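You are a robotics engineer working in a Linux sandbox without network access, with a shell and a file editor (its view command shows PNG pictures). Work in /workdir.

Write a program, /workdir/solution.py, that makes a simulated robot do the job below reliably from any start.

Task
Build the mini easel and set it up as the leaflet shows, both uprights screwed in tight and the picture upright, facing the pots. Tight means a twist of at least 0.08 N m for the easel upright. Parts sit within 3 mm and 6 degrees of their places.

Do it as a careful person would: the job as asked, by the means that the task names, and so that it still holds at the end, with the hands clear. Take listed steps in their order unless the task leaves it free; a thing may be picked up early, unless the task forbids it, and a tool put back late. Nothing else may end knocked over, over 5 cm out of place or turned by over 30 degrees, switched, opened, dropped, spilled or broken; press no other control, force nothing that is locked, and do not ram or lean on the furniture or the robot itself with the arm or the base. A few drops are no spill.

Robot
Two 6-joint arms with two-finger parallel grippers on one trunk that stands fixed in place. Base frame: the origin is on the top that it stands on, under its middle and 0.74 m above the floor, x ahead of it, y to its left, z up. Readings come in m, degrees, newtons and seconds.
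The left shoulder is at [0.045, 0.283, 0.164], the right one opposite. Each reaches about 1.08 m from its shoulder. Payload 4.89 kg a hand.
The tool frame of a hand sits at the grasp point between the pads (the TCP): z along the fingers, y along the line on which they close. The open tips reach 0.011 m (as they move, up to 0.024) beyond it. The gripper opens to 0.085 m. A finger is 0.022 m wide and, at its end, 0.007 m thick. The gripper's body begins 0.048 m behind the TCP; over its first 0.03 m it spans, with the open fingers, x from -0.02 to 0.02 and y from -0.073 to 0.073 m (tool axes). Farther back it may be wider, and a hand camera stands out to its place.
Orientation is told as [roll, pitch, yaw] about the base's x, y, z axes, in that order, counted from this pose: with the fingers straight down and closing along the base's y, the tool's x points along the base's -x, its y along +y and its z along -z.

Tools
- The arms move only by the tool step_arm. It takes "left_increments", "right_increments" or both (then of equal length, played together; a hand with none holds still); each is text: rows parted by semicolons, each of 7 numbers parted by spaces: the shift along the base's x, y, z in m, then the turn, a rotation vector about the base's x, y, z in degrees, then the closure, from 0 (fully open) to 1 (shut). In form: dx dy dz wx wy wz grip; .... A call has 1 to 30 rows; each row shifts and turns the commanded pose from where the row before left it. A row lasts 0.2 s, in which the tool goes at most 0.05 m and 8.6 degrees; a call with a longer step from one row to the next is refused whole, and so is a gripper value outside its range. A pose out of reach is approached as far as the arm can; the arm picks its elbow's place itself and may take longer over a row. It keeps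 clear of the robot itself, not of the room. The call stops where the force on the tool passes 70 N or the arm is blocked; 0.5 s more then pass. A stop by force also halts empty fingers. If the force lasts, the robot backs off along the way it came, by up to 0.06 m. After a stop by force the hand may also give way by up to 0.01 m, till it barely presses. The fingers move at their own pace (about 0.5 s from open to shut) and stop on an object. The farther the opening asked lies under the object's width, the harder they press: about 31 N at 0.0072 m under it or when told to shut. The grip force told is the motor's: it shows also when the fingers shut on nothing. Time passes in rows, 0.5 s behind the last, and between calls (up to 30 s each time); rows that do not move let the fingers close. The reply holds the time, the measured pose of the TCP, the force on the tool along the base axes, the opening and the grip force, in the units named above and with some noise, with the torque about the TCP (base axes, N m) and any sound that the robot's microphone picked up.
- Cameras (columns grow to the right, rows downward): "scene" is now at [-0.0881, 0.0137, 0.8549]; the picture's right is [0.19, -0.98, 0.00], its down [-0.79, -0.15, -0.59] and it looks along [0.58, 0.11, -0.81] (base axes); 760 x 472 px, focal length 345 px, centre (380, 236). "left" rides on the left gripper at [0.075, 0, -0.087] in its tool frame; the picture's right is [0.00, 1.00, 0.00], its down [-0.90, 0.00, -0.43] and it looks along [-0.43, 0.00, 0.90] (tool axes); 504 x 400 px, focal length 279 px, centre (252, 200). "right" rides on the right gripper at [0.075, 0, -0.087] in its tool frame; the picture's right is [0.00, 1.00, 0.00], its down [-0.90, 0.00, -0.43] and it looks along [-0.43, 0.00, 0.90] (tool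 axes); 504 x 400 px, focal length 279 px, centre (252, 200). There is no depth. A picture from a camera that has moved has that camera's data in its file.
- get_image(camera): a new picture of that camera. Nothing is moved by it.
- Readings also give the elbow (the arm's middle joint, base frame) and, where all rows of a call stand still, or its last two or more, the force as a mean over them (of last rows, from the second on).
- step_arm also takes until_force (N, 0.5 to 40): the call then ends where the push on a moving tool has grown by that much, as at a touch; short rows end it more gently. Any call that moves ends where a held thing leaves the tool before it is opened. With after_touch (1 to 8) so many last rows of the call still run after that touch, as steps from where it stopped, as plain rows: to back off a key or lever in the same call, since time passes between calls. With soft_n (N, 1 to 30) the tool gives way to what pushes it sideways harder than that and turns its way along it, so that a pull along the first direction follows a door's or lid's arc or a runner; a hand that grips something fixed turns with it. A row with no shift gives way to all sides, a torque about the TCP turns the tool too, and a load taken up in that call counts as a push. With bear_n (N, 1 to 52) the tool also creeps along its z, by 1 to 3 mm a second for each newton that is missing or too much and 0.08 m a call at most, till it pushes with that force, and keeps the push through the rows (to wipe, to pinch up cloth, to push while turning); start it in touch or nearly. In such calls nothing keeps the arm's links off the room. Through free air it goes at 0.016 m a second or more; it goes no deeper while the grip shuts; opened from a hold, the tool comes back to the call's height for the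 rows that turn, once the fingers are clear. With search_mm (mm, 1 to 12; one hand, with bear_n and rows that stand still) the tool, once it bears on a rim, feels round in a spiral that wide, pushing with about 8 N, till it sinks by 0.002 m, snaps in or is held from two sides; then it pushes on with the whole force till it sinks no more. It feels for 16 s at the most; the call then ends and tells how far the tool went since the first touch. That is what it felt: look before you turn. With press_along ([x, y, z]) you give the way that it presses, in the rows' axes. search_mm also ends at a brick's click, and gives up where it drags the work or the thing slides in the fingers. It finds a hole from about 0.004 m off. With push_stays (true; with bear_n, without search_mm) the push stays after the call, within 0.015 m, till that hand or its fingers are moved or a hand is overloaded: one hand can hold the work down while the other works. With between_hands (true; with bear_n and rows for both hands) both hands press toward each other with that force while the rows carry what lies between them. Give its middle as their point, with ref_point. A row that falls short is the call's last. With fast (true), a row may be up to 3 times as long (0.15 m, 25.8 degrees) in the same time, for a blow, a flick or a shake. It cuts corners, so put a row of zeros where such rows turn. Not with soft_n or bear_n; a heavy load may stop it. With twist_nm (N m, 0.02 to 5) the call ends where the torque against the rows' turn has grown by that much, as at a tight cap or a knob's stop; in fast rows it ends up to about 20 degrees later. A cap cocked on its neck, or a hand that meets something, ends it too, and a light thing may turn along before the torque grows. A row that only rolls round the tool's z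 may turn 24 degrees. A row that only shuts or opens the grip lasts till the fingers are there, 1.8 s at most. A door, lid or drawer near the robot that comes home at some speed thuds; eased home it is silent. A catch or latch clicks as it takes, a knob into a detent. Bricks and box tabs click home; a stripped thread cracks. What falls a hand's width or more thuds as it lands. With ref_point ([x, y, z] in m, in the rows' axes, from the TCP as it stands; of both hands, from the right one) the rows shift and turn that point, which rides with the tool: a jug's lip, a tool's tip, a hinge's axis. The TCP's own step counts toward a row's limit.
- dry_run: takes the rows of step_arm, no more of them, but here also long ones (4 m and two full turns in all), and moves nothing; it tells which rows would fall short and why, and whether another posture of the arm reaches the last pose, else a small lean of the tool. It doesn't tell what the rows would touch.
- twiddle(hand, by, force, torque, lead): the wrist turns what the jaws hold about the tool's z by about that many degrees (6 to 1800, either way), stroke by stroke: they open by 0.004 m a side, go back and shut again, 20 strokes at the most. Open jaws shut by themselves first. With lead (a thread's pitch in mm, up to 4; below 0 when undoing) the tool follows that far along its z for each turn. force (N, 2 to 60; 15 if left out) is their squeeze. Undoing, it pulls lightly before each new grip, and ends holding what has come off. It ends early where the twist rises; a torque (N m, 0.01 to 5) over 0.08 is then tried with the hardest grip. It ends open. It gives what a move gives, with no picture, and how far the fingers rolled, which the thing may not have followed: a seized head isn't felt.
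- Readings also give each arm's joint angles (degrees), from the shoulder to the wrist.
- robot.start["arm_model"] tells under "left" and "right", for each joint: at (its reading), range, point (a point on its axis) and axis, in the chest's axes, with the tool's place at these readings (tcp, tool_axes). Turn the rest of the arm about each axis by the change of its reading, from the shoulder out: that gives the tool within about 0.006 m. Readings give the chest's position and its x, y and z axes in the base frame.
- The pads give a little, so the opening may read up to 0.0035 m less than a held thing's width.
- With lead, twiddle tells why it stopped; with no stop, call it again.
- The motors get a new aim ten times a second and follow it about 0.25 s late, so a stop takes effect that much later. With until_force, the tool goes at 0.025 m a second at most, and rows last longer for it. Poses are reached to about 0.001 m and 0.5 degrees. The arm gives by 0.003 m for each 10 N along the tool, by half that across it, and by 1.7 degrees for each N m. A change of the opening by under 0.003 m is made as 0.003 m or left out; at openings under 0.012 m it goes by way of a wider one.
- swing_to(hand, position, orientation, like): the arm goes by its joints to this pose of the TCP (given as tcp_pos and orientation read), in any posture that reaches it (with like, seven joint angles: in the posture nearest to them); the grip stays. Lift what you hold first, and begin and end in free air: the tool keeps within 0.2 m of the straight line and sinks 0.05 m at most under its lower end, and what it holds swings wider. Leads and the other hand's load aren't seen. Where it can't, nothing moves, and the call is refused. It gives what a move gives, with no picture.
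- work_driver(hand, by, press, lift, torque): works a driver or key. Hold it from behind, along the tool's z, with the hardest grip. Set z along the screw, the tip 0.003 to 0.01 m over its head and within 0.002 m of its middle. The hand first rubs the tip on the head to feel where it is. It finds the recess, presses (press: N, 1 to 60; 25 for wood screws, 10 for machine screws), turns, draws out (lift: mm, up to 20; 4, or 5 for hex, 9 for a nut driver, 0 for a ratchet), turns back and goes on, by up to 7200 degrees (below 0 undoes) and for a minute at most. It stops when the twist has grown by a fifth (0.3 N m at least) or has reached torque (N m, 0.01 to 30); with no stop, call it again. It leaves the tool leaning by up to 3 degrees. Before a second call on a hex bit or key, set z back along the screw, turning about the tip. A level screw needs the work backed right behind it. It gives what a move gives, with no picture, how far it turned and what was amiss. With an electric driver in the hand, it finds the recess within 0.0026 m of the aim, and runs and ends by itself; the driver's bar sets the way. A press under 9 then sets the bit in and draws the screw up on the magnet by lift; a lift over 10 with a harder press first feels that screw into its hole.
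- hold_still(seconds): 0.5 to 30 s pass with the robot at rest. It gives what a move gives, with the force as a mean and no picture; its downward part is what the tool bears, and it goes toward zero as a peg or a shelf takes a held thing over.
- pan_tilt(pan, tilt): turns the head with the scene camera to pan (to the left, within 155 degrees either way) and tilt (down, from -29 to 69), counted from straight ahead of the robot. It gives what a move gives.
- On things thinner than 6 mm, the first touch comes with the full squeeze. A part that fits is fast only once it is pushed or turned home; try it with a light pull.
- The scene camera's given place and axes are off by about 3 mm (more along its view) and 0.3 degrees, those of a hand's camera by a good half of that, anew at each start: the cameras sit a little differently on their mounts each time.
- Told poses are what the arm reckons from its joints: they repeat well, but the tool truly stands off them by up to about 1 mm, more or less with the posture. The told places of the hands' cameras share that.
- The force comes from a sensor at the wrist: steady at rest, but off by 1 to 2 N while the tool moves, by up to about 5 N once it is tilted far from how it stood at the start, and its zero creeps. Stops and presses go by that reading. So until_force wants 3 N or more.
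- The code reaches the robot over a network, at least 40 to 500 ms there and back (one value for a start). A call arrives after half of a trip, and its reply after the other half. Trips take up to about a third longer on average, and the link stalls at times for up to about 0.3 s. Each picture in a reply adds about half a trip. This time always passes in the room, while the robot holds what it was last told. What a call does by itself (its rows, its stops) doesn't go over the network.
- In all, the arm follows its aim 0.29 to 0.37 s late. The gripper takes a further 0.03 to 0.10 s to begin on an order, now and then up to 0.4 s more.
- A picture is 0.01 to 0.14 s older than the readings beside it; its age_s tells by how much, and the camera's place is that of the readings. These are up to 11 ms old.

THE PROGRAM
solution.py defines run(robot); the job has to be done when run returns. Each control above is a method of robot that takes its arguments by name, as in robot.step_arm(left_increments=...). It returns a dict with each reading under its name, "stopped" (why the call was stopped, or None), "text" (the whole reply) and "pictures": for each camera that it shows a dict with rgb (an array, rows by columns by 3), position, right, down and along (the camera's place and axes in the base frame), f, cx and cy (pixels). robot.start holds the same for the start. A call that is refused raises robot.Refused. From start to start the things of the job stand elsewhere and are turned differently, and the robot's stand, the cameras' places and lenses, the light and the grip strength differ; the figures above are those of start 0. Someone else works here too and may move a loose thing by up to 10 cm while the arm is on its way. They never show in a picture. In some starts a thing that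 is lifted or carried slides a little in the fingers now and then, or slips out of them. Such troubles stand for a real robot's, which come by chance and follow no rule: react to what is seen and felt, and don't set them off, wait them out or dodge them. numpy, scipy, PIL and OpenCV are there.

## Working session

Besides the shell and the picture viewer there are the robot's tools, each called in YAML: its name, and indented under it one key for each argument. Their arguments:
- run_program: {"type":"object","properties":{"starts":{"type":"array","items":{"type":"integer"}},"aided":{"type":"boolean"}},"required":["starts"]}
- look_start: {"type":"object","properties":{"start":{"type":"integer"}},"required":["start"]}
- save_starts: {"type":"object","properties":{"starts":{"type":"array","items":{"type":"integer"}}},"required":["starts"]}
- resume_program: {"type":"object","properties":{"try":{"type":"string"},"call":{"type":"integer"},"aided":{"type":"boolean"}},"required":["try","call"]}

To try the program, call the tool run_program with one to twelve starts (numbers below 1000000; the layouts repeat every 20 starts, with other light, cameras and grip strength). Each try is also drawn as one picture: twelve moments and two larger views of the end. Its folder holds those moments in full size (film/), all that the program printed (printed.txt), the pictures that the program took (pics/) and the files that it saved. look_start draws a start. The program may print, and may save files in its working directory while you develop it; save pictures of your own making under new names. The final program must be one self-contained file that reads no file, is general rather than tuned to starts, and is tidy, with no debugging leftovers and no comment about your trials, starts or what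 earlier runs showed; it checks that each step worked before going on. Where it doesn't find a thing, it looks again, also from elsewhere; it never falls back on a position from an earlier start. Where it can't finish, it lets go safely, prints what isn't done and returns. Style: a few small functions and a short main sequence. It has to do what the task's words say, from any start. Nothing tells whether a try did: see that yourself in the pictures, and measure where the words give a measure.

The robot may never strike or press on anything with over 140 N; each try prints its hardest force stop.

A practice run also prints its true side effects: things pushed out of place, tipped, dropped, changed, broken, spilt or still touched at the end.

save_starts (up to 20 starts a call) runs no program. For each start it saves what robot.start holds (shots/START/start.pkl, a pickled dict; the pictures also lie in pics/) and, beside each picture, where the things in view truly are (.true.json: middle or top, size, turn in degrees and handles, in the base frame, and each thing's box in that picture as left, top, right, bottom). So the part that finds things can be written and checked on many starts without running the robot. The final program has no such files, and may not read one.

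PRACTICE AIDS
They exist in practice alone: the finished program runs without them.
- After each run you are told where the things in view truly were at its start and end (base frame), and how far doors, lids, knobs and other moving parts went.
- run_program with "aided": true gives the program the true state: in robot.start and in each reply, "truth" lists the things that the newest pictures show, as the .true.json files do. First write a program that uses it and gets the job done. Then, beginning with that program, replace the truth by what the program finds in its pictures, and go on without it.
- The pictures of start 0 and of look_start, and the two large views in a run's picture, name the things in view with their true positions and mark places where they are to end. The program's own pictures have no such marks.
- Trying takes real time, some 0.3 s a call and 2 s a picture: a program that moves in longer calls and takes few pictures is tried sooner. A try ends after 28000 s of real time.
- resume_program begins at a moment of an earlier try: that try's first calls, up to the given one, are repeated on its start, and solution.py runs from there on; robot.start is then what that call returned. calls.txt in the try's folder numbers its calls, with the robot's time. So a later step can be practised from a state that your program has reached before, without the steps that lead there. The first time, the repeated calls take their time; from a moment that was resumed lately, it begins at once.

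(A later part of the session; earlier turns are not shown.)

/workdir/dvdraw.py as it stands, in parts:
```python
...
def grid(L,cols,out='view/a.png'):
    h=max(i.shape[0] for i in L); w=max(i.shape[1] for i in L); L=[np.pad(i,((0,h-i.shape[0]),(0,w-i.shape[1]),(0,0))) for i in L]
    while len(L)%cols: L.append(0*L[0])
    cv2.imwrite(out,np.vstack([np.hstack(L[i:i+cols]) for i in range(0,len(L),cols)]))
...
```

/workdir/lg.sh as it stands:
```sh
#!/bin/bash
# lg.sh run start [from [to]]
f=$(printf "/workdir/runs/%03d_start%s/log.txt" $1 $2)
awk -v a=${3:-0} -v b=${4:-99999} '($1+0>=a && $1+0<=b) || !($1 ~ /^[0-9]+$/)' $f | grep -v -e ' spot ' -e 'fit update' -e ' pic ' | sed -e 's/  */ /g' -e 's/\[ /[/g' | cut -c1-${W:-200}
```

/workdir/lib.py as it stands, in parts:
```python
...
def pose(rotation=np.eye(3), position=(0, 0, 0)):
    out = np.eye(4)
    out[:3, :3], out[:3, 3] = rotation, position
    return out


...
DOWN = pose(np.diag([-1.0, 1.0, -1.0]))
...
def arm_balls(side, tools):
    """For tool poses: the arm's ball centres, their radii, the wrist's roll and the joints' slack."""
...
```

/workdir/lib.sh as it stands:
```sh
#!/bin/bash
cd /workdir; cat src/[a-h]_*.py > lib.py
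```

View /workdir/runs/018_start4/film.png

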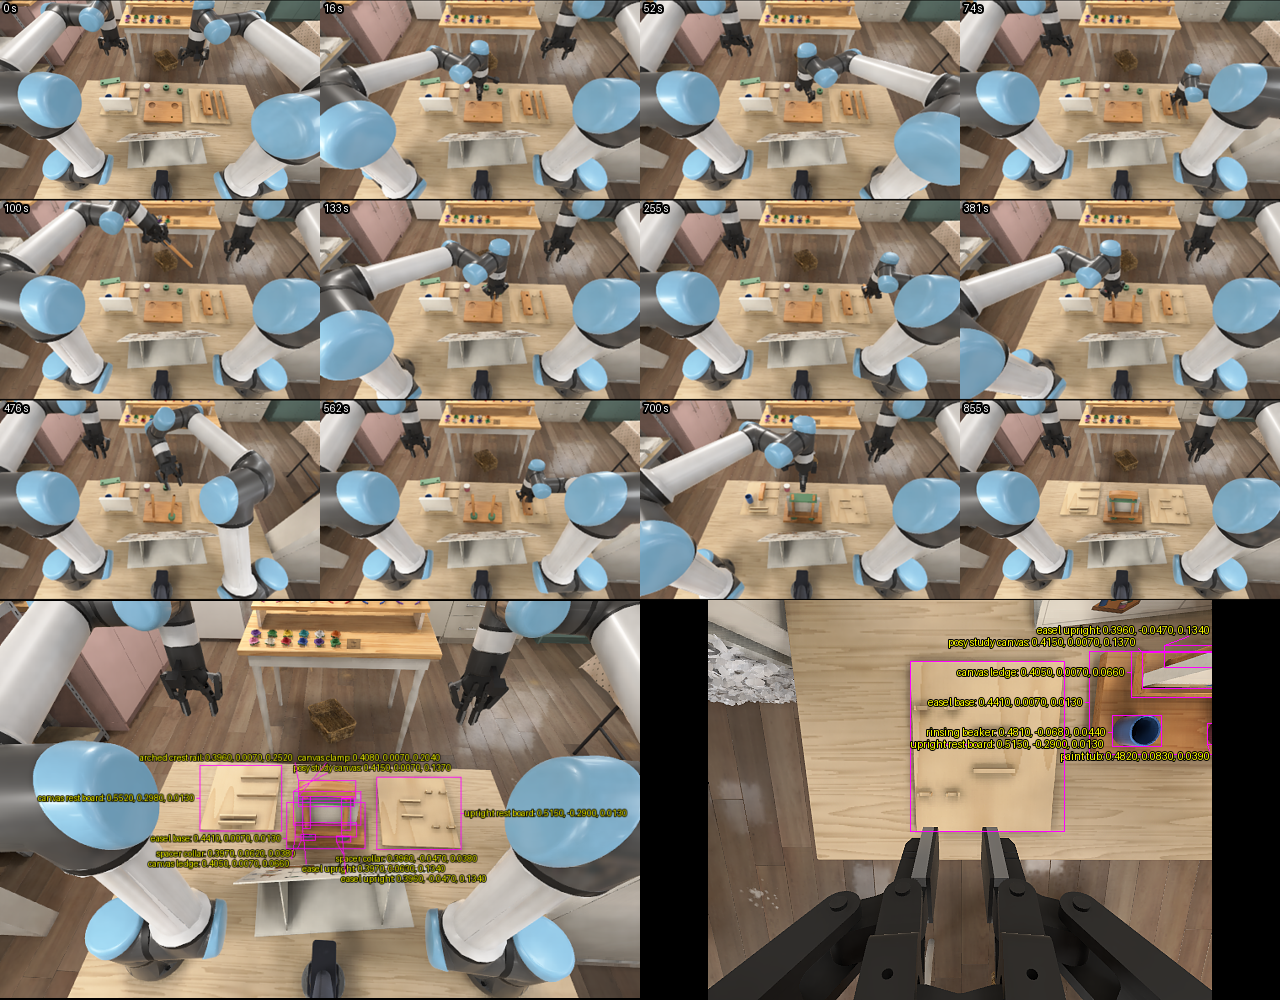

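```bash
cd /workdir && W=175 ./lg.sh 18 4 40 400 | grep -v -e 'step . park' -e 'look<' -e 'line<close_in' -e 'line<settle' -e 'fingers<release' -e ' aim<' -e 'step . fetch' -e 'line<fetch' | awk '/ fit /{k=$1" "$4" "$5; if(k==p){last=$0; next}; if(last)print last; last=$0; p=k; next} {if(last)print last; last=""; p=""; print}' | sed -e "s/\['[0-9_a-z', ]*\]//" -e 's/moved \[[^]]*\]//' | cut -c1-150
```

```text
 42 103.9 fit measure_hold upright 1  0.98 0.00 (320.7 28.2 82.9) y179.8 l0.2  err [-0.4 -0.1 0.4] 
 42 103.9 fit measure_easel base  0.96 0.93 (443.6 5.8 0.0) y90.1 l0.0  err [-0.4 -0.2 0. ] 
 44 106.3 fit measure_hold upright 1  0.97 0.00 (398.8 -49.7 49.6) y-179.7 l0.1  err [-0.2 -0.5 0.1] 
 44 106.3 fit measure_easel base  0.98 0.97 (443.4 5.9 0.0) y90.1 l0.0  err [-0.6 -0.1 0. ] 
 47 113.4 step l line<touch<find_socket<screw_in 10 {'until_force': 4} [409.1 -48.9 247.2] [-0.1 0.2 75.5] F [0.3 0.4 1.3] op 16.1 STOP stopped in row
 48 115.1 step l touch<find_socket<screw_in 4 {'bear_n': 4} [409.2 -49. 247.1] [-0.1 0.2 75.5] F [0.3 0.4 3.2] op 16.1 
 49 116.6 step l line<find_socket<screw_in 3 [408.9 -48.9 254.3] [-0.1 0.2 75.5] F [-0.3 -0.4 0.1] op 16.1 
 53 124.2 step l line<touch<find_socket<screw_in 10 {'until_force': 4} [399.2 -48.7 245.3] [-0.3 0.2 75.3] F [0.7 -0.7 1.3] op 16.1 STOP stopped in ro
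 54 126.0 step l touch<find_socket<screw_in 4 {'bear_n': 4} [399.2 -48.8 245.3] [-0.3 0.1 75.3] F [0.3 -0.3 3.3] op 16.1 
 55 132.9 step l screw_in 30 {'bear_n': 4} [398.1 -49.3 244.1] [0.4 0. -164.5] F [-2.6 -2.5 3.7] op 16.1 
 56 192.1 twid l screw_in<<module> 1 {'by': 1080, 'lead': 1.25, 'torque': 0.12} [397.4 -48.9 239.7] [0.3 0.1 165.9] F [0. -0.5 0.4] op 24.8 fingers ro
 57 226.8 twid l screw_in<<module> 1 {'by': 1080, 'lead': 1.25, 'torque': 0.12} [397.4 -49.1 238.4] [-0.2 -0.4 -50. ] F [-0.1 -0.3 0.5] op 24.8 finger
 58 228.9 step l line<screw_in 6 [397.6 -49.1 298.4] [-0.2 -0.4 -50. ] F [0.2 -0.7 -0.7] op 29.7 
 60 230.9 fit confirm upright 1  1.00 0.00 (397.6 -49.7 26.1) y90.1 l0.1  err [0.4 -0.9 -0.4] 
 65 241.2 refine upright 2  0.99 1.49 (623.4 -391.5 24.8) y178.3 l90.0 mark 0.50 err [-0.1 -0.4 -0.2]
 65 241.2 refine upright 2  0.99 1.49 (623.3 -391.5 24.8) y178.0 l90.0 mark 0.50 err [-0.2 -0.4 -0.2]
 67 245.3 fit close_in upright 2  0.97 0.00 (623.3 -391.6 24.8) y178.1 l90.0  err [-0.2 -0.4 -0.2] 
 69 250.9 step r close_in<fetch 9 {'until_force': 6} [513.8 -391.2 42.8] [0. 0. -0.1] F [0.2 -0.5 -0.1] op 34.5 
 70 252.2 step r fingers<take<close_in<fetch 1 [513.8 -391.3 42.9] [0. 0. -0.1] F [0. -0.9 0.3] op 15.6 
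 72 258.7 step r hand_over 16 [580.1 -80.5 370.9] [0.2 44.9 -89.4] F [1. -1.7 -2.2] op 15.6 
 73 258.7 fit measure_hold upright 2  1.00 0.00 (581.8 -144.9 280.4) y90.2 l44.8  err [1. -0.1 -0.3] 
 74 262.1 step l hand_over 10 [579.8 48.6 474.4] [-43.9 -10.5 -10.2] F [1.2 1. -0.6] op 35.7 
 75 262.1 fit close_in upright 2  1.00 0.00 (581.1 -144.9 280.9) y90.2 l44.9  err [0.4 -0.1 0. ] 
 77 267.5 step l close_in<hand_over 10 {'until_force': 6} [579.8 5.6 431.9] [-43.8 -11. -10.7] F [1. 0.6 0. ] op 35.7 
 78 268.9 step l fingers<take<close_in<hand_over 1 [579.8 5.6 431.9] [-43.8 -11. -10.8] F [0.6 1. 0.9] op 16.1 
 80 272.3 step r line<hand_over 6 [581.4 -129.4 420.2] [0.2 44.9 -89.4] F [1.1 -1.2 -1.4] op 39.6 
 83 282.9 fit measure_hold upright 2  0.98 0.00 (318.8 -17.4 153.5) y-164.8 l0.4  err [-0.6 -0.1 0. ] 
 83 282.9 fit measure_easel base  0.85 1.00 (441.8 5.6 0.0) y89.6 l0.0  err [-1.2 -0.4 0. ] 
 85 285.6 fit measure_hold upright 2  1.00 0.00 (397.6 61.4 49.1) y-165.1 l0.1  err [-0.7 0.4 0.6] 
 85 285.6 fit measure_easel base  0.92 1.00 (441.8 5.5 0.0) y89.6 l0.0  err [-1.2 -0.5 0. ] 
 88 292.8 step l line<touch<find_socket<screw_in 10 {'until_force': 4} [407.5 61.3 246.3] [0. 0. 89.2] F [0.5 -0.6 0.4] op 16.1 STOP stopped in row 8 
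 89 294.5 step l touch<find_socket<screw_in 4 {'bear_n': 4} [407.5 61.2 246.2] [0. 0. 89.2] F [0.1 -0.5 4.7] op 16.1 
 90 296.0 step l line<find_socket<screw_in 3 [407.5 61.1 253.2] [0. 0. 89.2] F [0.6 -0.4 -0.1] op 16.1 
 94 303.5 step l line<touch<find_socket<screw_in 10 {'until_force': 4} [397.2 61.4 244.8] [0.1 0.1 89.2] F [0.3 -0.7 0.7] op 16.1 STOP stopped in row 
 95 305.2 step l touch<find_socket<screw_in 4 {'bear_n': 4} [397.2 61.4 244.8] [0.1 0.1 89.2] F [0.2 -0.4 2.8] op 16.1 
 96 312.1 step l screw_in 30 {'bear_n': 4} [396.9 61. 243.5] [-0.2 0. -150.7] F [-0.1 -0.3 3.2] op 16.1 
 97 381.2 twid l screw_in<<module> 1 {'by': 1080, 'lead': 1.25, 'torque': 0.12} [396.5 61.4 239.3] [-0.4 0.8 -150.4] F [0.3 -0.5 -0.3] op 24.8 fingers
 98 404.4 twid l screw_in<<module> 1 {'by': 1080, 'lead': 1.25, 'torque': 0.12} [396.7 62.2 238.8] [0.3 0.6 -38.9] F [0.1 -0.3 0. ] op 24.8 fingers ro
 99 406.5 step l line<screw_in 6 [396.3 62.4 298.9] [0.3 0.5 -38.9] F [0.5 -0.5 -0.7] op 29.7 
101 408.5 fit confirm upright 2  1.00 0.00 (397.4 61.4 25.9) y89.6 l0.2  err [0.3 -1.3 -0.6] 
106 420.5 refine collar 1  1.00 2.00 (622.1 -107.2 -0.6) y-0.1 l0.0 mark 0.50 err [1.1 -0.2 -0.6]
106 420.5 refine collar 1  1.00 2.00 (622.1 -107.2 -0.6) y-0.4 l0.0 mark 0.50 err [1.1 -0.2 -0.6]
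109 433.6 fit close_in collar 1  0.94 1.00 (621.6 -107.5 -0.0) y0.7 l0.0  err [0.6 -0.5 -0. ] 
111 439.3 step r close_in<fetch 10 {'until_force': 6} [624.5 -117.9 30.8] [0.5 54.6 -73.9] F [1.5 -0.9 -0.6] op 62.3 
112 441.4 step r fingers<take<close_in<fetch 1 [624.5 -117.9 30.7] [0.5 54.6 -73.9] F [1.5 -0.9 -0.6] op 40.7 
115 449.4 fit measure_hold collar 1  0.98 1.00 (317.5 27.3 297.3) y104.5 l0.9  err [1.7 0.4 -0.7] 
115 449.4 fit measure_easel base  0.80 0.00 (442.8 5.5 0.0) y89.4 l0.0  err [1.8 -1.5 0. ] 
117 452.0 fit measure_hold collar 1  0.96 1.00 (397.1 -49.5 264.3) y104.3 l0.1  err [1.1 0.5 -0.7] 
117 452.0 fit measure_easel base  1.00 1.00 (442.6 7.3 0.0) y89.1 l0.0  err [1.6 0.3 0. ] 
120 459.1 step r line<lower<build_in 8 {'until_force': 8} [406.5 -40.9 269.7] [0.3 53.5 29.5] F [0. 1. 0.9] op 40.7 
121 468.1 step r line<lower<build_in 13 {'until_force': 8} [406.1 -41.1 65.2] [0.3 53.5 29. ] F [0.5 1. 0.7] op 40.7 
122 470.7 step r line<lower<build_in 8 {'until_force': 8} [407.3 -41.2 56.6] [1.2 54.3 30. ] F [-0.5 1.1 1.6] op 40.7 STOP stopped in row 8 (right han
124 476.2 step r line<build_in 16 [405.6 -41.1 320.1] [0.9 53.8 29.6] F [-0.1 0.9 0.4] op 54.7 
126 479.6 fit confirm collar 1  0.98 1.00 (396.9 -47.0 25.3) y89.1 l0.1  err [0.9 -0. -0.7] 
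130 487.9 refine collar 2  1.00 2.00 (652.8 -8.2 -0.5) y-1.3 l0.0 mark 0.50 err [0.8 -0.2 -0.5]
130 487.9 refine collar 2  1.00 2.00 (652.8 -8.2 -0.5) y-2.6 l0.0 mark 0.50 err [0.8 -0.2 -0.5]
133 499.1 fit close_in collar 2  0.96 1.00 (651.5 -8.5 -0.0) y-4.5 l0.0  err [-0.5 -0.5 -0. ] 
135 504.6 step l close_in<fetch 9 {'until_force': 6} [661.6 -3.5 27.4] [0.3 55.2 25.5] F [2. -0.7 -1. ] op 61.6 
136 506.0 step l fingers<take<close_in<fetch 1 [661.5 -3.5 27.4] [0.3 55.2 25.5] F [2. -0.9 -1.3] op 40.7 
139 512.4 fit measure_hold collar 2  0.97 1.00 (398.7 173.0 297.6) y-60.8 l0.9  err [-1.1 -0.1 -0.4] 
139 512.4 fit measure_easel base  0.84 0.00 (439.8 5.9 0.0) y89.1 l0.0  err [-1.2 -1.1 0. ] 
141 515.0 fit measure_hold collar 2  0.95 1.00 (395.5 61.4 264.9) y-61.0 l0.3  err [-0.5 0.4 -0.1] 
141 515.0 fit measure_easel base  0.95 0.93 (440.9 6.6 0.1) y89.8 l0.0  err [-0.1 -0.4 0.1] 
144 522.1 step l line<lower<build_in 8 {'until_force': 8} [405.8 56.5 266. ] [0.2 54.3 -30.2] F [0.9 0.7 -0.8] op 40.7 
145 531.2 step l line<lower<build_in 13 {'until_force': 8} [405.9 57.2 61.4] [0. 54.3 -30.3] F [1.4 -1.1 -2. ] op 40.7 
146 533.8 step l line<lower<build_in 8 {'until_force': 8} [406.3 56.6 53.5] [0.4 54.8 -30.2] F [1.5 -0.4 -1.1] op 40.7 STOP stopped in row 8 (left han
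148 539.2 step l line<build_in 16 [406.2 55.8 314.7] [0.4 54.4 -30.2] F [1.8 -1.3 -2.7] op 55.2 
150 543.0 fit confirm collar 2  0.98 0.96 (396.1 62.0 25.4) y89.8 l0.1  err [-0.9 0. -0.6] 
155 553.0 refine ledge  1.00 2.00 (515.7 -285.7 18.3) y179.9 l0.0 mark 0.50 err [0.8 0.3 -1.2]
155 553.0 refine ledge  1.00 2.00 (515.7 -285.7 18.3) y179.9 l0.0 mark 0.50 err [0.8 0.3 -1.2]
157 556.6 fit close_in ledge  0.99 1.00 (515.7 -285.9 18.4) y180.0 l0.0  err [0.7 0.1 -1.1] 
159 562.2 step r close_in<fetch 9 {'until_force': 6} [515.9 -253.3 65.7] [0. -0.1 -0.1] F [-0.2 0. 0.4] op 24.8 
160 563.5 step r fingers<take<close_in<fetch 1 [515.7 -253.1 65.7] [0. -0.1 -0.1] F [-0.7 0.7 0.2] op 6.9 
163 571.4 fit measure_hold ledge  0.99 1.00 (320.1 86.3 297.9) y89.7 l0.2  err [1.1 0.3 -0.6] 
163 571.4 fit measure_easel base  0.88 0.99 (441.8 7.2 0.0) y89.4 l0.0  err [0.8 0.2 0. ] 
165 574.0 fit measure_hold ledge  0.98 0.99 (396.9 7.9 264.3) y89.3 l0.4  err [0.9 -0.3 -0.2] 
165 574.0 fit measure_easel base  0.94 0.99 (442.0 7.1 -0.0) y89.4 l0.0  err [1. 0.1 -0. ] 
168 581.0 step r line<lower<build_in 8 {'until_force': 8} [429. 6.4 285.3] [0.1 -0.2 -90.6] F [0.4 -0.2 -1. ] op 6.9 
169 589.1 step r line<lower<build_in 12 {'until_force': 8} [428.9 6.5 105.1] [0. -0.2 -90.6] F [0.2 -0.1 -0.5] op 6.9 
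170 591.7 step r line<lower<build_in 8 {'until_force': 8} [429.2 6.4 96.6] [-0.3 -0.4 -90.7] F [1.3 -1.3 3.9] op 6.9 
172 597.5 step r line<build_in 14 [428.5 6.1 333.1] [-0.2 -0.4 -90.7] F [0.2 -0.4 -0.2] op 20.5 
174 601.3 fit confirm ledge  0.96 0.86 (396.9 7.4 49.7) y89.2 l0.1  err [0.9 -0.7 -0.9] 
179 610.6 refine canvas  0.88 1.88 (443.7 294.4 8.1) y91.9 l0.0 mark 1.00 err [-0.3 0.4 -0.9]
179 610.6 refine canvas  0.88 1.88 (443.7 294.4 8.1) y91.9 l0.0 mark 1.00 err [-0.3 0.4 -0.9]
181 615.3 fit close_in canvas  1.00 0.00 (443.7 294.5 8.2) y91.9 l0.0  err [-0.3 0.5 -0.8] 
183 620.9 step l close_in<fetch 9 {'until_force': 6} [442.9 307.1 132.5] [0.3 0. -88.2] F [-0.3 -1. 0.3] op 35.2 
184 622.2 step l fingers<take<close_in<fetch 1 [442.9 307.1 132.6] [0.3 0. -88.2] F [-0.3 -0.8 0.1] op 16.8 
187 627.9 fit measure_hold canvas  0.99 0.00 (584.8 7.0 297.5) y89.7 l0.5  err [-0.2 0.6 -0.5] 
187 627.9 fit measure_easel base  0.97 0.97 (440.5 7.1 -0.0) y89.4 l0.0  err [-0.5 0.1 -0. ] 
189 630.9 fit measure_hold canvas  0.98 0.00 (415.1 7.8 264.3) y89.3 l0.0  err [-0.9 -0.2 -0.7] 
189 630.9 fit measure_easel base  0.97 0.98 (440.7 7.1 0.0) y89.4 l0.0  err [-0.3 0.1 0. ] 
192 637.8 step l line<lower<build_in 8 {'until_force': 8} [415. 20.1 361.8] [0.2 0.2 -90.4] F [0.3 -0.7 -0.4] op 16.8 
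193 645.0 step l line<lower<build_in 10 {'until_force': 8} [415. 19.7 204.5] [0.2 0.2 -90.9] F [0. -0.6 -0.6] op 16.8 
194 647.5 step l line<lower<build_in 8 {'until_force': 8} [415.5 19.8 195.5] [0.1 0. -90.9] F [-0.2 0.2 4.3] op 16.8 
196 652.8 step l line<build_in 13 [414.9 20.4 409.7] [0.4 0.3 -90.4] F [0.3 -0.8 -0.8] op 31.3 
198 654.8 fit confirm canvas  0.98 0.00 (414.3 7.2 71.4) y89.1 l0.1  err [-0.6 0.1 -0.6] 
202 662.7 refine clamp  0.98 1.98 (683.6 407.9 8.6) y105.1 l0.0 mark 0.50 err [-0.3 -0.1 -0.4]
202 662.7 refine clamp  0.98 1.98 (683.6 407.9 8.6) y105.1 l0.0 mark 0.50 err [-0.3 -0.1 -0.4]
204 666.8 fit close_in clamp  1.00 1.00 (683.8 407.5 8.5) y105.2 l0.0  err [-0.1 -0.5 -0.5] 
206 672.4 step l close_in<fetch 9 {'until_force': 6} [694.7 410.9 32.9] [-0.1 0.2 -74.9] F [0.3 -0.4 0.1] op 69.2 
207 674.6 step l fingers<take<close_in<fetch 1 [694.9 410.9 33.1] [0.2 -0.2 -74.9] F [0.3 -0.6 0.3] op 51.3 
210 680.8 fit measure_hold clamp  0.97 0.98 (564.3 7.0 306.0) y89.7 l0.2  err [-0.2 -0. -0. ] 
210 680.8 fit measure_easel base  0.96 0.92 (440.5 7.1 0.0) y89.4 l0.0  err [-0.5 0.1 0. ] 
212 683.8 fit measure_hold clamp  0.97 0.98 (395.8 7.5 272.5) y89.3 l0.3  err [-0.7 0.4 -0.5] 
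212 683.8 fit measure_easel base  0.98 0.95 (440.6 7.1 0.1) y89.5 l0.0  err [-0.4 0.1 0.1] 
215 690.7 step l line<lower<build_in 8 {'until_force': 8} [407.7 8.2 270.6] [0.6 -0.1 -90.9] F [-0.3 -0.7 -0.1] op 51.3 
216 693.1 step l line<lower<build_in 4 {'until_force': 8} [408. 8.2 234.4] [-0.1 -0.1 -90.4] F [-0.4 -0.7 -0.5] op 51.3 
217 696.0 step l line<lower<build_in 8 {'until_force': 8} [408. 7.9 226.8] [0.5 -0.7 -90.8] F [-0.7 -0.1 0.9] op 51.3 STOP stopped in row 8 (left hand
219 699.6 step l line<build_in 7 [407.7 8.1 320.5] [0.6 -0.3 -90.8] F [-0.5 -0.6 -0.5] op 65.1 
221 701.4 fit confirm clamp  1.00 1.00 (395.6 7.4 201.5) y89.3 l0.1  err [-0.9 0.3 -0.5] 
225 708.7 refine crest  0.97 1.41 (586.6 296.3 20.9) y2.0 l0.7 mark 0.50 err [-0.5 0.5 -0.1]
225 708.7 refine crest  0.97 1.47 (586.6 296.4 20.9) y2.0 l0.7 mark 0.50 err [-0.5 0.6 -0.1]
227 713.7 fit close_in crest  0.95 0.00 (586.9 296.1 20.9) y2.0 l0.7  err [-0.2 0.3 -0.2] 
229 719.3 step l close_in<fetch 9 {'until_force': 6} [587.2 296.2 50.5] [-0.9 -0.1 2. ] F [0. -0.3 0. ] op 46.5 
230 721.4 step l fingers<take<close_in<fetch 1 [587.1 295.9 50.7] [-0.6 -0.1 2. ] F [-0.2 -0.9 -0.1] op 28.1 
233 727.7 fit measure_hold crest  0.82 0.00 (564.6 6.2 296.5) y-90.6 l3.1  err [-0.4 0.1 -1.5] 
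233 727.7 fit measure_easel base  0.96 0.94 (440.5 6.9 0.1) y89.5 l0.0  err [-0.5 -0. 0.1] 
235 730.6 fit measure_hold crest  0.94 0.00 (395.3 8.7 266.8) y-90.4 l2.2  err [-0.7 0.1 0.8] 
235 730.6 fit measure_easel base  0.98 0.97 (440.6 7.0 0.2) y89.4 l0.1  err [-0.4 0. 0.2] 
238 737.8 step l line<lower<build_in 8 {'until_force': 8} [396.8 6.5 267.6] [0. 0.8 -90.6] F [-0.2 -0.8 -0.9] op 28.1 
239 739.5 step l line<lower<build_in 4 {'until_force': 8} [396.3 7. 266.3] [0.5 0.4 -91. ] F [-1.1 -1.4 3.4] op 28.1 
241 743.2 step l line<build_in 5 [396.3 7. 315.7] [-0.1 1.2 -91. ] F [-0.2 -0.8 -0.6] op 42.3 
243 745.2 fit confirm crest  1.00 0.00 (396.0 7.1 237.4) y89.2 l0.2  err [-0.1 0.2 1.4] 
247 752.9 refine beaker  0.98 1.98 (514.2 368.1 9.2) y0.6 l0.0 mark 0.50 err [-0.8 0.1 -0.3]
247 752.9 refine beaker  0.98 1.98 (514.2 368.0 9.3) y0.7 l0.0 mark 0.50 err [-0.8 0. -0.2]
249 760.5 fit close_in beaker  0.98 1.00 (514.9 367.9 9.1) y0.1 l0.0  err [-0.1 -0.1 -0.4] 
251 766.0 step l close_in<fetch 9 {'until_force': 6} [510.7 366.7 55.9] [0.1 -30. 15.1] F [-1. 0.9 -0.2] op 62.3 
252 768.0 step l fingers<take<close_in<fetch 1 [510.7 366.6 56.1] [0.1 -30. 15.1] F [-1.2 1. -0.1] op 43.7 
255 776.4 fit measure_hold beaker  0.99 0.00 (478.4 102.3 145.6) y-165.5 l0.7  err [-0.2 0.4 0.1] 
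255 776.4 fit measure_easel base  1.00 1.00 (440.6 7.0 0.0) y89.5 l0.1  err [-0.4 -0. 0. ] 
257 780.1 fit measure_hold beaker  1.00 0.00 (480.1 -68.4 42.6) y-165.7 l0.3  err [0.1 -0.2 1.1] 
257 780.1 fit measure_easel base  0.91 1.00 (440.6 7.0 -0.0) y89.5 l0.1  err [-0.4 0.1 -0. ] 
260 787.4 step l line<lower<build_in 8 {'until_force': 8} [484.2 -66.5 63.4] [-0.1 -29. -150.6] F [1. -1.3 0.7] op 43.7 
261 789.2 step l line<lower<build_in 4 {'until_force': 8} [484.4 -66.3 63.1] [0. -29.1 -150.6] F [1.5 -0.9 0.6] op 43.7 STOP stopped in row 4 (left ha
263 792.5 step l line<build_in 5 [484.2 -66. 112.8] [0.1 -29. -150.2] F [1. -0.7 -1. ] op 57.5 
265 795.1 fit confirm beaker  0.96 0.95 (480.1 -68.3 15.6) y89.5 l0.1  err [-0.9 -0.4 -0.9] 
269 803.2 refine tub  0.98 1.48 (634.4 128.1 -0.6) y-1.0 l0.0 mark 0.50 err [-0.6 0.1 -0.3]
269 803.2 refine tub  0.98 1.48 (634.4 128.1 -0.6) y-1.1 l0.0 mark 0.50 err [-0.6 0.1 -0.3]
271 806.8 fit close_in tub  0.93 0.00 (635.2 127.9 -0.0) y-1.6 l0.0  err [0.2 -0.1 0.2] 
273 812.3 step l close_in<fetch 9 {'until_force': 6} [630.9 128.8 46.4] [-0.1 -29.7 -16.7] F [-0.9 0.5 0.9] op 61.6 
274 814.3 step l fingers<take<close_in<fetch 1 [630.9 128.7 46.8] [-0.1 -29.7 -16.8] F [-0.5 0.3 0.8] op 45.3 
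277 821.3 fit measure_hold tub  0.99 0.00 (403.5 160.1 146.7) y-120.5 l1.2  err [-0.9 -0.3 -0. ] 
277 821.3 fit measure_easel base  0.85 0.99 (440.8 7.3 0.1) y89.5 l0.1  err [-0.2 0.3 0.1] 
280 835.5 fit measure_hold tub  1.00 0.00 (481.0 82.1 42.1) y-120.5 l0.1  err [-1. 0.1 0.3] 
280 835.5 fit measure_easel base  0.69 0.99 (440.8 7.3 0.2) y89.5 l0.1  err [-0.2 0.3 0.2] 
283 842.5 step l line<lower<build_in 8 {'until_force': 8} [485. 85.5 62.9] [0. -31.2 -135.7] F [0.4 -0.6 0.3] op 45.3 
284 844.2 step l line<lower<build_in 4 {'until_force': 8} [485.1 85.6 62.8] [0. -31.1 -135.7] F [1. -0.5 0.4] op 45.3 STOP stopped in row 4 (left hand
286 847.4 step l line<build_in 5 [485. 85.7 112.5] [0. -31.1 -135.7] F [0.9 -0.4 -0.6] op 60.0 
```

```bash
cd /workdir && W=215 ./lg.sh 18 0 118 170 | grep -v -e refine ; W=200 ./lg.sh 18 13 | grep -e canvas | head -20
```

```text
118 426.3 fit close_in collar 1 ['118_right'] 0.98 1.00 (504.9 -409.6 0.8) y0.9 l2.2 moved [-0.1 0.1 -0. 0. -0. 1.1] err [-0.7 0.5 0.8] 
118 426.3 fit close_in collar 1 ['118_right'] 0.98 1.00 (504.8 -409.6 0.8) y2.0 l2.2 moved [-0. -0. -0. -0. -0. 1.1] err [-0.7 0.5 0.8] 
119 427.9 step r line<close_in<fetch 3 [516.1 -406.1 75.4] [0.4 57.3 17.6] F [3.4 -0.6 2.4] op 62.4 
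120 431.3 step r close_in<fetch 9 {'until_force': 6} [516.5 -406.1 27.6] [0.4 57.3 17.5] F [3.4 -0.1 1.3] op 62.4 
121 433.1 step r fingers<take<close_in<fetch 1 [516.5 -406. 27.6] [0.4 57.2 17.5] F [3.7 0. 1.5] op 43.2 
122 435.2 step r line<fetch 7 [516.5 -405.9 97.2] [0.4 57.2 17.5] F [2. 0.9 1.4] op 43.2 
123 439.7 step r aim<build_in 18 [333. -12.6 316.3] [0.1 55. 127.6] F [-0.2 -2. 1. ] op 43.2 the right upper arm leant on something, up to 49 N | hardest press of base, trunk or arm so far: 49 N | stops so far: 1 | 
123 439.7 TROUBLE the right arm did not get there (stopped in row 18 (right hand): the arm was blocked (upper arm on something outside); the commanded pose is now the measured one)
124 444.5 step r park<survey 20 [542.1 -329.2 379.1] [-0.2 12.1 -0.1] F [0. 1.1 -0.3] op 43.2 the right upper arm leant on something, up to 60 N | hardest press of base, trunk or arm so far: 59 N | stops so far: 1
128 451.0 step r aim<build_in 21 [333.6 -6.5 327.1] [0.1 53.4 128.9] F [-0.3 -1.8 2.7] op 43.2 the right upper arm leant on something, up to 62 N | hardest press of base, trunk or arm so far: 62 N | stops so far: 2 
128 451.0 TROUBLE the right arm did not get there (stopped in row 21 (right hand): the arm was blocked (upper arm on something outside); the commanded pose is now the measured one)
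129 455.9 step r park<survey 21 [540.2 -329.8 378.4] [-0.2 11.7 0. ] F [0.1 0.9 -0.1] op 43.2 the right upper arm leant on something, up to 74 N | hardest press of base, trunk or arm so far: 74 N | stops so far: 2
133 463.6 step r aim<build_in 21 [341. -17.1 328.5] [-0.1 52.4 124.1] F [0.2 -1.5 1.6] op 43.2 the right upper arm leant on something, up to 93 N | hardest press of base, trunk or arm so far: 92 N | stops so far: 3 
133 463.6 TROUBLE the right arm did not get there (stopped in row 21 (right hand): the arm was blocked; the commanded pose is now the measured one)
134 467.4 step r set_down 15 [359.9 -50.2 103.6] [0.1 -35. 89.9] F [1.4 -1.3 0.8] op 43.2 hardest press of base, trunk or arm so far: 92 N | stops so far: 3
135 469.4 step r line<lower<set_down 6 {'until_force': 8} [359.9 -50.1 94.1] [0.1 -34.9 89.9] F [-0.1 -2.3 0.6] op 43.2 hardest press of base, trunk or arm so far: 92 N | stops so far: 3
136 472.4 step r line<lower<set_down 5 {'until_force': 8} [359.4 -50.3 40.4] [-0.3 -35.4 90.2] F [0.8 -2.6 -0.1] op 43.2 hardest press of base, trunk or arm so far: 92 N | stops so far: 3
137 474.7 step r line<lower<set_down 8 {'until_force': 8} [360.3 -49.7 33. ] [-0.5 -35.1 90.4] F [-1.1 -1.9 6. ] op 43.2 hardest press of base, trunk or arm so far: 92 N | stops so far: 3
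138 476.3 step r fingers<release<set_down 1 [360.4 -49.8 33.1] [-0.4 -34.9 90.3] F [0.1 -2. 0.5] op 56.8 hardest press of base, trunk or arm so far: 92 N | stops so far: 3
139 478.2 step r line<set_down 6 [360. -50.1 100.2] [-0.5 -34.9 90.3] F [0.7 -2. 0.2] op 56.8 hardest press of base, trunk or arm so far: 92 N | stops so far: 3
140 482.2 step r park<survey 16 [540.5 -330.5 379.2] [0.2 12. -0.4] F [0.8 0.4 -0.8] op 56.8 hardest press of base, trunk or arm so far: 92 N | stops so far: 3
144 487.3 step r look<measure 13 [368.5 -25.6 117.4] [-0.3 -14.7 29.8] F [0.2 -1.1 -0.7] op 56.8 hardest press of base, trunk or arm so far: 92 N | stops so far: 3
146 491.1 step r look<measure 13 [432.1 -77.4 63.4] [0.4 39.8 -29.9] F [1.9 -0.3 0.3] op 56.8 hardest press of base, trunk or arm so far: 92 N | stops so far: 3
148 498.8 step r fetch 26 [356.2 -48.4 104.4] [-0.4 -25.1 89.9] F [0.8 -0.9 0. ] op 62.0 hardest press of base, trunk or arm so far: 92 N | stops so far: 3
149 498.8 fit close_in collar 1 ['149_right'] 0.73 1.00 (356.0 -22.3 22.0) y-0.6 l90.1 moved [0.1 -1.5 -0. 0. -0. 0. ] err [-0.1 -1.3 2. ] 
149 498.8 fit close_in collar 1 ['149_right'] 0.76 1.00 (356.0 -22.3 22.0) y-0.6 l90.1 moved [-0. 0. -0. 0. -0. 0.] err [-0.1 -1.3 1.9] 
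150 500.5 step r line<close_in<fetch 3 [355.3 -51. 82.4] [-0.4 -25.1 89.9] F [0.8 -1.8 0.1] op 62.0 hardest press of base, trunk or arm so far: 92 N | stops so far: 3
151 503.8 step r close_in<fetch 9 {'until_force': 6} [355.4 -51. 35.2] [-0.4 -25.1 89.9] F [-0.4 -0.5 0.4] op 62.0 hardest press of base, trunk or arm so far: 92 N | stops so far: 3
152 506.0 step r fingers<take<close_in<fetch 1 [355.5 -51.1 35.3] [-0.4 -25.1 89.9] F [-0.2 -1. 0.5] op 40.3 hardest press of base, trunk or arm so far: 92 N | stops so far: 3
153 508.1 step r line<fetch 7 [355.4 -51.6 104.7] [-0.4 -25.1 89.9] F [0.9 -1. -1.5] op 40.3 hardest press of base, trunk or arm so far: 92 N | stops so far: 3
154 512.2 step r aim<build_in 16 [444. 17.5 325.7] [-0.6 65.1 133. ] F [-0.6 -2.5 2.6] op 40.3 hardest press of base, trunk or arm so far: 92 N | stops so far: 3
155 512.2 fit measure_hold collar 1 ['155_right'] 0.98 0.98 (454.5 6.5 294.1) y118.4 l0.8 moved [1. -1.5 -2.9 -0.5 -0.4 -0. ] err [0.4 -0.4 -1.9] 
155 512.2 fit measure_hold collar 1 ['155_right'] 0.98 0.98 (454.6 6.2 293.3) y118.4 l0.5 moved [0.1 -0.3 -0.8 0.2 0.2 -0. ] err [0.5 -0.8 -2.7] 
155 512.2 fit measure_easel base ['155_right'] 0.81 0.91 (507.6 71.2 -0.4) y-1.7 l0.0 moved [1. -0.3 0. -0. 0. -0.1] err [-0.4 -0.8 -0.4] 
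155 512.2 fit measure_easel base ['155_right'] 0.81 0.91 (507.6 71.2 -0.4) y-1.7 l0.0 moved [0. -0. 0. -0. 0. -0.] err [-0.4 -0.8 -0.4] 
156 519.6 step r aim<build_in 30 [479.8 -326.5 341.8] [0.3 0.6 -44.2] F [0.1 -0.3 -0.6] op 40.3 hardest press of base, trunk or arm so far: 92 N | stops so far: 3
157 528.0 step r aim<build_in 30 [445.3 123.2 339.6] [1. 63.6 131.5] F [-0.3 -2.1 2.7] op 40.3 the right upper arm leant on something, up to 137 N | hardest press of base, trunk or arm so far: 136 N | stops so far: 
157 528.0 TROUBLE the right arm did not get there (stopped in row 30 (right hand): the arm was blocked (upper arm on something outside); the commanded pose is now the measured one)
158 532.9 step r park<survey 21 [540.3 -331.3 379.9] [0.1 12.1 -0.1] F [0.3 1.1 -0.6] op 40.3 the right upper arm leant on something, up to 69 N | hardest press of base, trunk or arm so far: 136 N | stops so far: 4
162 539.7 step r aim<build_in 22 [442.3 18.9 330. ] [-0.1 64.8 133.4] F [0.1 -2.2 2.7] op 40.3 hardest press of base, trunk or arm so far: 136 N | stops so far: 4
163 539.7 fit measure_hold collar 1 ['163_right'] 0.98 0.96 (453.2 7.5 297.1) y118.3 l0.1 moved [0.4 -0.2 -0.5 0. -0. 0. ] err [1.1 -0.5 -1.9] 
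163 539.7 fit measure_hold collar 1 ['163_right'] 0.99 0.98 (453.2 7.5 297.0) y118.3 l0.2 moved [0.1 0. -0.1 -0. -0. 0. ] err [1.2 -0.5 -2. ] 
163 539.7 fit measure_easel base ['163_right'] 0.83 1.00 (507.7 71.0 -0.4) y-1.7 l0.0 moved [1. -0.7 0. -0. -0. -0.1] err [-0.3 -1. -0.4] 
163 539.7 fit measure_easel base ['163_right'] 0.83 1.00 (507.7 71.0 -0.4) y-1.7 l0.0 moved [0. -0. 0. -0. -0. -0.] err [-0.3 -1. -0.4] 
164 547.1 step r aim<build_in 30 [478.1 -324. 341.7] [-0.1 0.6 -44.3] F [0.3 -0.7 -0.5] op 40.3 hardest press of base, trunk or arm so far: 136 N | stops so far: 4
165 555.1 step r aim<build_in 30 [445.7 122.5 339.9] [1.3 63.8 132.1] F [0.2 -1.3 2.5] op 40.3 the right upper arm leant on something, up to 122 N | hardest press of base, trunk or arm so far: 136 N | stops so far: 
165 555.1 TROUBLE the right arm did not get there (stopped in row 29 (right hand): the arm was blocked (upper arm on something outside); the commanded pose is now the measured one)
166 560.1 step r park 21 [540. -329.9 379. ] [-0.3 12. 0.1] F [0.6 0.7 0.1] op 40.3 the right upper arm leant on something, up to 70 N | hardest press of base, trunk or arm so far: 136 N | stops so far: 5
 1 0.0 refine canvas ['001_scene'] 1.00 1.44 (388.4 315.5 11.0) y94.3 l3.5 mark 0.50 err [1.5 1.4 1.9]
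189 629.9 refine canvas ['187_left', '189_left'] 0.63 1.57 (389.1 312.1 8.4) y94.2 l2.6 mark 1.00 err [3.1 -1.1 -0.7]
189 629.9 refine canvas ['187_left', '189_left'] 0.63 1.63 (389.1 312.0 8.4) y94.2 l2.6 mark 1.00 err [3.1 -1.2 -0.7]
189 629.9 TROUBLE the canvas is not where it was
193 633.0 refine canvas ['191_left', '192_right', '193_scene'] 0.52 1.17 (395.8 -601.8 11.5) y-180.0 l0.0 mark 0.65 err [12.8 -914.8 2.5]
196 637.6 refine canvas ['191_left', '192_right', '193_scene', '195_left', '196_scene'] 0.52 1.17 (395.8 -601.8 11.5) y-180.0 l0.0 mark 0.65 err [12.8 -914.8 2.5]
200 644.0 refine canvas ['191_left', '192_right', '193_scene', '195_left', '196_scene', '199_right', '200_scene'] 0.52 1.17 (395.8 -601.8 11.5) y-180.0 l0.0 mark 0.65 err [12.8 -914.8 2.5]
204 650.6 refine canvas ['191_left', '192_right', '193_scene', '195_left', '196_scene', '199_right', '200_scene', '203_left', '204_scene'] 0.52 1.17 (395.8 -601.8 11.5) y-180.0 l0.0 mark 0.65 err [12.
208 657.0 refine canvas ['191_left', '192_right', '193_scene', '195_left', '196_scene', '199_right', '200_scene', '203_left', '204_scene', '207_right', '208_scene'] 0.32 0.82 (221.5 -601.7 11.6) y0.3 
212 663.9 refine canvas ['191_left', '192_right', '193_scene', '195_left', '196_scene', '199_right', '200_scene', '203_left', '204_scene', '207_right', '208_scene', '211_left', '212_scene'] 0.29 0.79 
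216 670.7 refine canvas ['191_left', '192_right', '193_scene', '195_left', '196_scene', '199_right', '200_scene', '203_left', '204_scene', '207_right', '208_scene', '211_left', '212_scene', '215_right
220 677.7 refine canvas ['191_left', '192_right', '193_scene', '195_left', '196_scene', '199_right', '200_scene', '203_left', '204_scene', '207_right', '208_scene', '211_left', '212_scene', '215_right
224 685.1 refine canvas ['191_left', '192_right', '193_scene', '195_left', '196_scene', '199_right', '200_scene', '203_left', '204_scene', '207_right', '208_scene', '211_left', '212_scene', '215_right
228 690.2 refine canvas ['226_left', '227_right', '228_scene'] 0.52 1.17 (395.9 -601.9 11.1) y-180.0 l0.0 mark 0.65 err [12.9 -914.9 2.1]
231 694.8 refine canvas ['226_left', '227_right', '228_scene', '230_left', '231_scene'] 0.52 1.17 (395.9 -601.9 11.1) y-180.0 l0.0 mark 0.65 err [12.9 -914.9 2.1]
235 701.1 refine canvas ['226_left', '227_right', '228_scene', '230_left', '231_scene', '234_right', '235_scene'] 0.52 1.17 (395.9 -601.9 11.1) y-180.0 l0.0 mark 0.65 err [12.9 -914.9 2.1]
239 707.5 refine canvas ['226_left', '227_right', '228_scene', '230_left', '231_scene', '234_right', '235_scene', '238_left', '239_scene'] 0.52 1.17 (395.9 -601.9 11.1) y-180.0 l0.0 mark 0.65 err [12.
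243 713.8 refine canvas ['226_left', '227_right', '228_scene', '230_left', '231_scene', '234_right', '235_scene', '238_left', '239_scene', '242_right', '243_scene'] 0.33 0.83 (222.0 -601.7 11.2) y0.3 
247 720.3 refine canvas ['226_left', '227_right', '228_scene', '230_left', '231_scene', '234_right', '235_scene', '238_left', '239_scene', '242_right', '243_scene', '246_left', '247_scene'] 0.30 0.80 
251 726.9 refine canvas ['226_left', '227_right', '228_scene', '230_left', '231_scene', '234_right', '235_scene', '238_left', '239_scene', '242_right', '243_scene', '246_left', '247_scene', '250_right
```

View /workdir/runs/018_start0/film.png

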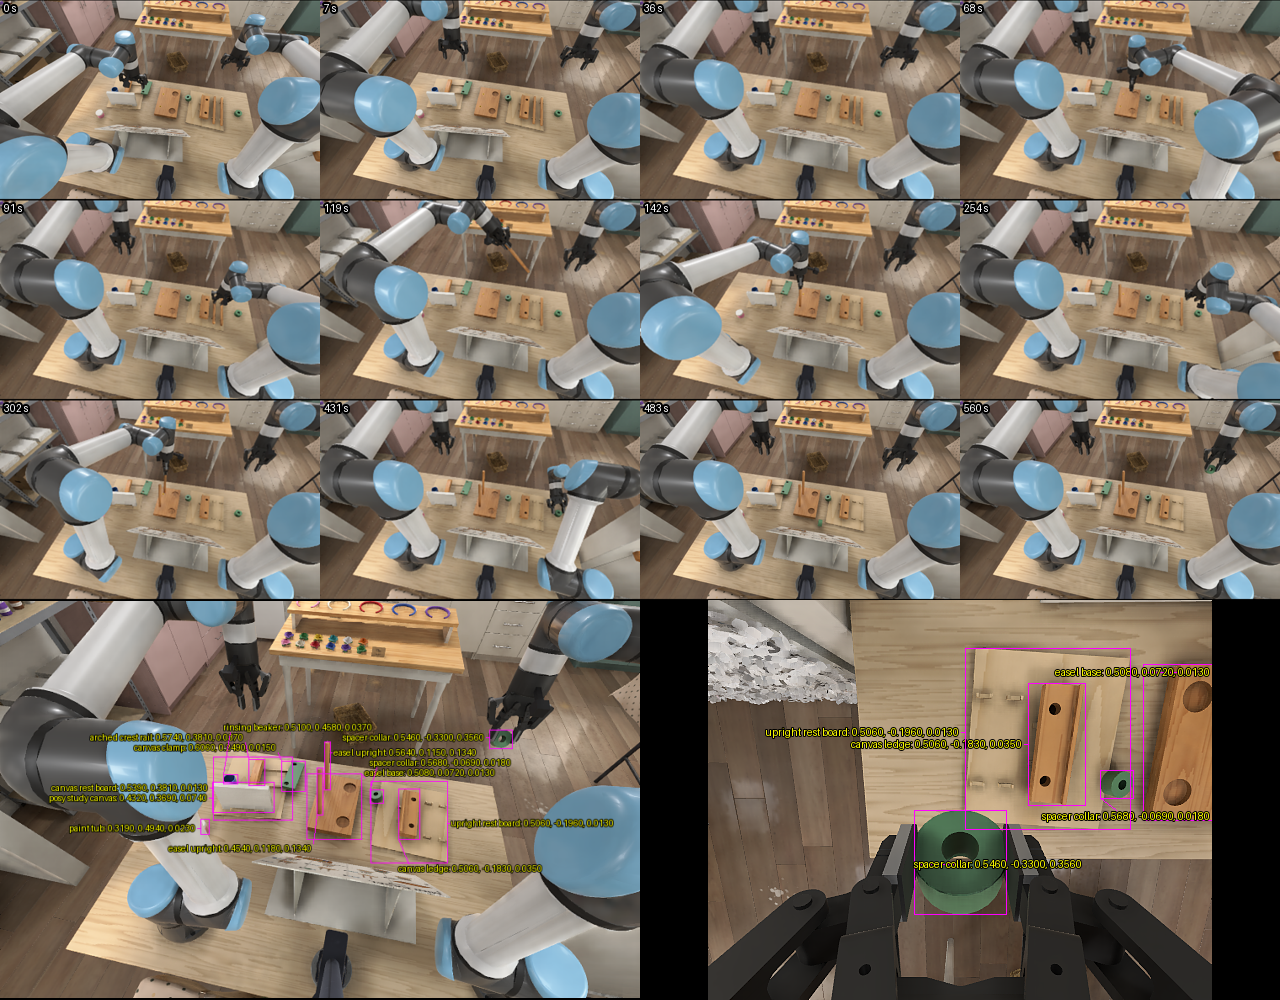

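```bash
cd /workdir && ./lib.sh && python3 - <<'E'
from dv2 import *
def T(p,o): return pose(Rotation.from_euler('xyz',o,degrees=True).as_matrix(),p)@DOWN
for tag,p,o in [('blk',(333,-12.6,316.3),(0.1,55,127.6)),('blk',(333.6,-6.5,327.1),(0.1,53.4,128.9)),('blk',(341,-17.1,328.5),(-.1,52.4,124.1)),('ok',(444,17.5,325.7),(-.6,65.1,133)),('blk',(445.3,123.2,339.6),(1,63.6,131.5)),('blk',(445.7,122.5,339.9),(1.3,63.8,132.1))]:
    c,r,roll,sl=arm_balls(-1,T(p,o)[None])
    print(tag,'shoulder',c[0,0].round(),c[0,2].round(),'upper',c[0,8].round(),c[0,17].round(),'elbow',c[0,18].round(),c[0,21].round(),'wrist',c[0,-2].round(),roll,sl)
E
ls runs/014_start100/pics | head -50; cat old/x_room.py
```

```text
blk shoulder [ -79. -345.  164.] [  -9. -383.  164.] upper [ -48. -329.  286.] [ -15. -268.  578.] elbow [ -28. -261.  578.] [ 100. -331.  578.] wrist [220. 135. 447.] [-52.02] [19.64]
blk shoulder [ -79. -345.  164.] [  -9. -383.  164.] upper [ -48. -330.  286.] [ -17. -272.  579.] elbow [ -30. -265.  579.] [  98. -334.  579.] wrist [219. 136. 462.] [-54.72] [20.32]
blk shoulder [ -76. -340.  164.] [  -7. -381.  164.] upper [ -45. -326.  286.] [ -10. -267.  578.] elbow [ -23. -260.  578.] [ 103. -333.  578.] wrist [240. 132. 467.] [-51.97] [22.32]
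ok shoulder [ -72. -333.  164.] [  -5. -377.  164.] upper [ -30. -306.  281.] [  30. -215.  560.] elbow [  17. -207.  560.] [ 139. -288.  560.] wrist [302. 166. 421.] [-61.07] [5.88]
blk shoulder [ -78. -343.  164.] [  -8. -382.  164.] upper [ -22. -285.  262.] [  69. -123.  498.] elbow [  56. -115.  498.] [ 183. -187.  498.] wrist [314. 278. 441.] [-50.81] [10.82]
blk shoulder [ -78. -343.  164.] [  -8. -382.  164.] upper [ -22. -285.  262.] [  68. -124.  499.] elbow [  55. -117.  499.] [ 182. -188.  499.] wrist [313. 277. 440.] [-51.16] [10.51]
000_left.json
000_left.png
000_right.json
000_right.png
000_scene.json
000_scene.png
005_scene.json
005_scene.png
007_scene.json
007_scene.png
009_scene.json
009_scene.png
011_scene.json
011_scene.png
013_scene.json
013_scene.png
015_scene.json
015_scene.png
017_scene.json
017_scene.png
019_left.json
019_left.png
021_left.json
021_left.png
025_right.json
025_right.png
027_right.json
027_right.png


def run(robot):
    L, R = Arm(robot, 'left'), Arm(robot, 'right'); L.other, R.other = R, L
    th = make_leaflet(); th.pose = shift(200, 0, 0) @ turn(Z, 90); things = [th]
    for a in (L, R):
        a.travel(shift(480, a.side * 120, 330) @ DOWN, things)
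    for pan, tilt in ((-50, 35), (-95, 30), (-140, 30), (50, 35), (95, 30), (140, 30), (0, 55)):
        robot.pan_tilt(pan=pan, tilt=tilt); robot.get_image(camera='scene')
    for a in (L, R):
        for p, z in (((560, a.side * 260, 330), (-0.45, a.side * 0.6, -0.5)), ((570, a.side * 200, 300), (-0.3, a.side * 0.5, -0.6))):
            for zz in (z,):
                g = axes(zz, Z, p)
                print(a.room(g, things))
                try:
                    a.travel(g, things); robot.get_image(camera=a.name)
                except Trouble as e: print(e)
        a.travel(shift(480, a.side * 200, 330) @ DOWN, things)
```

```bash
cd /workdir && python3 - <<'E'
from dv2 import *
L=[]
for r in ('runs/014_start100','runs/014_start105'):
  for k in ('007','009','013','015')[1::2]:
    im=cv2.imread(f'{r}/pics/{k}_scene.png'); cv2.putText(im,r[-3:]+' '+k,(5,18),0,0.6,(0,255,255),1); L.append(im)
for k in ('019_left','021_left','025_right','027_right'):
    L.append(cv2.resize(cv2.imread(f'runs/014_start100/pics/{k}.png'),(595,472)))
grid(L[:6]+L[6:],2)
E
```

```text
(no output)
```

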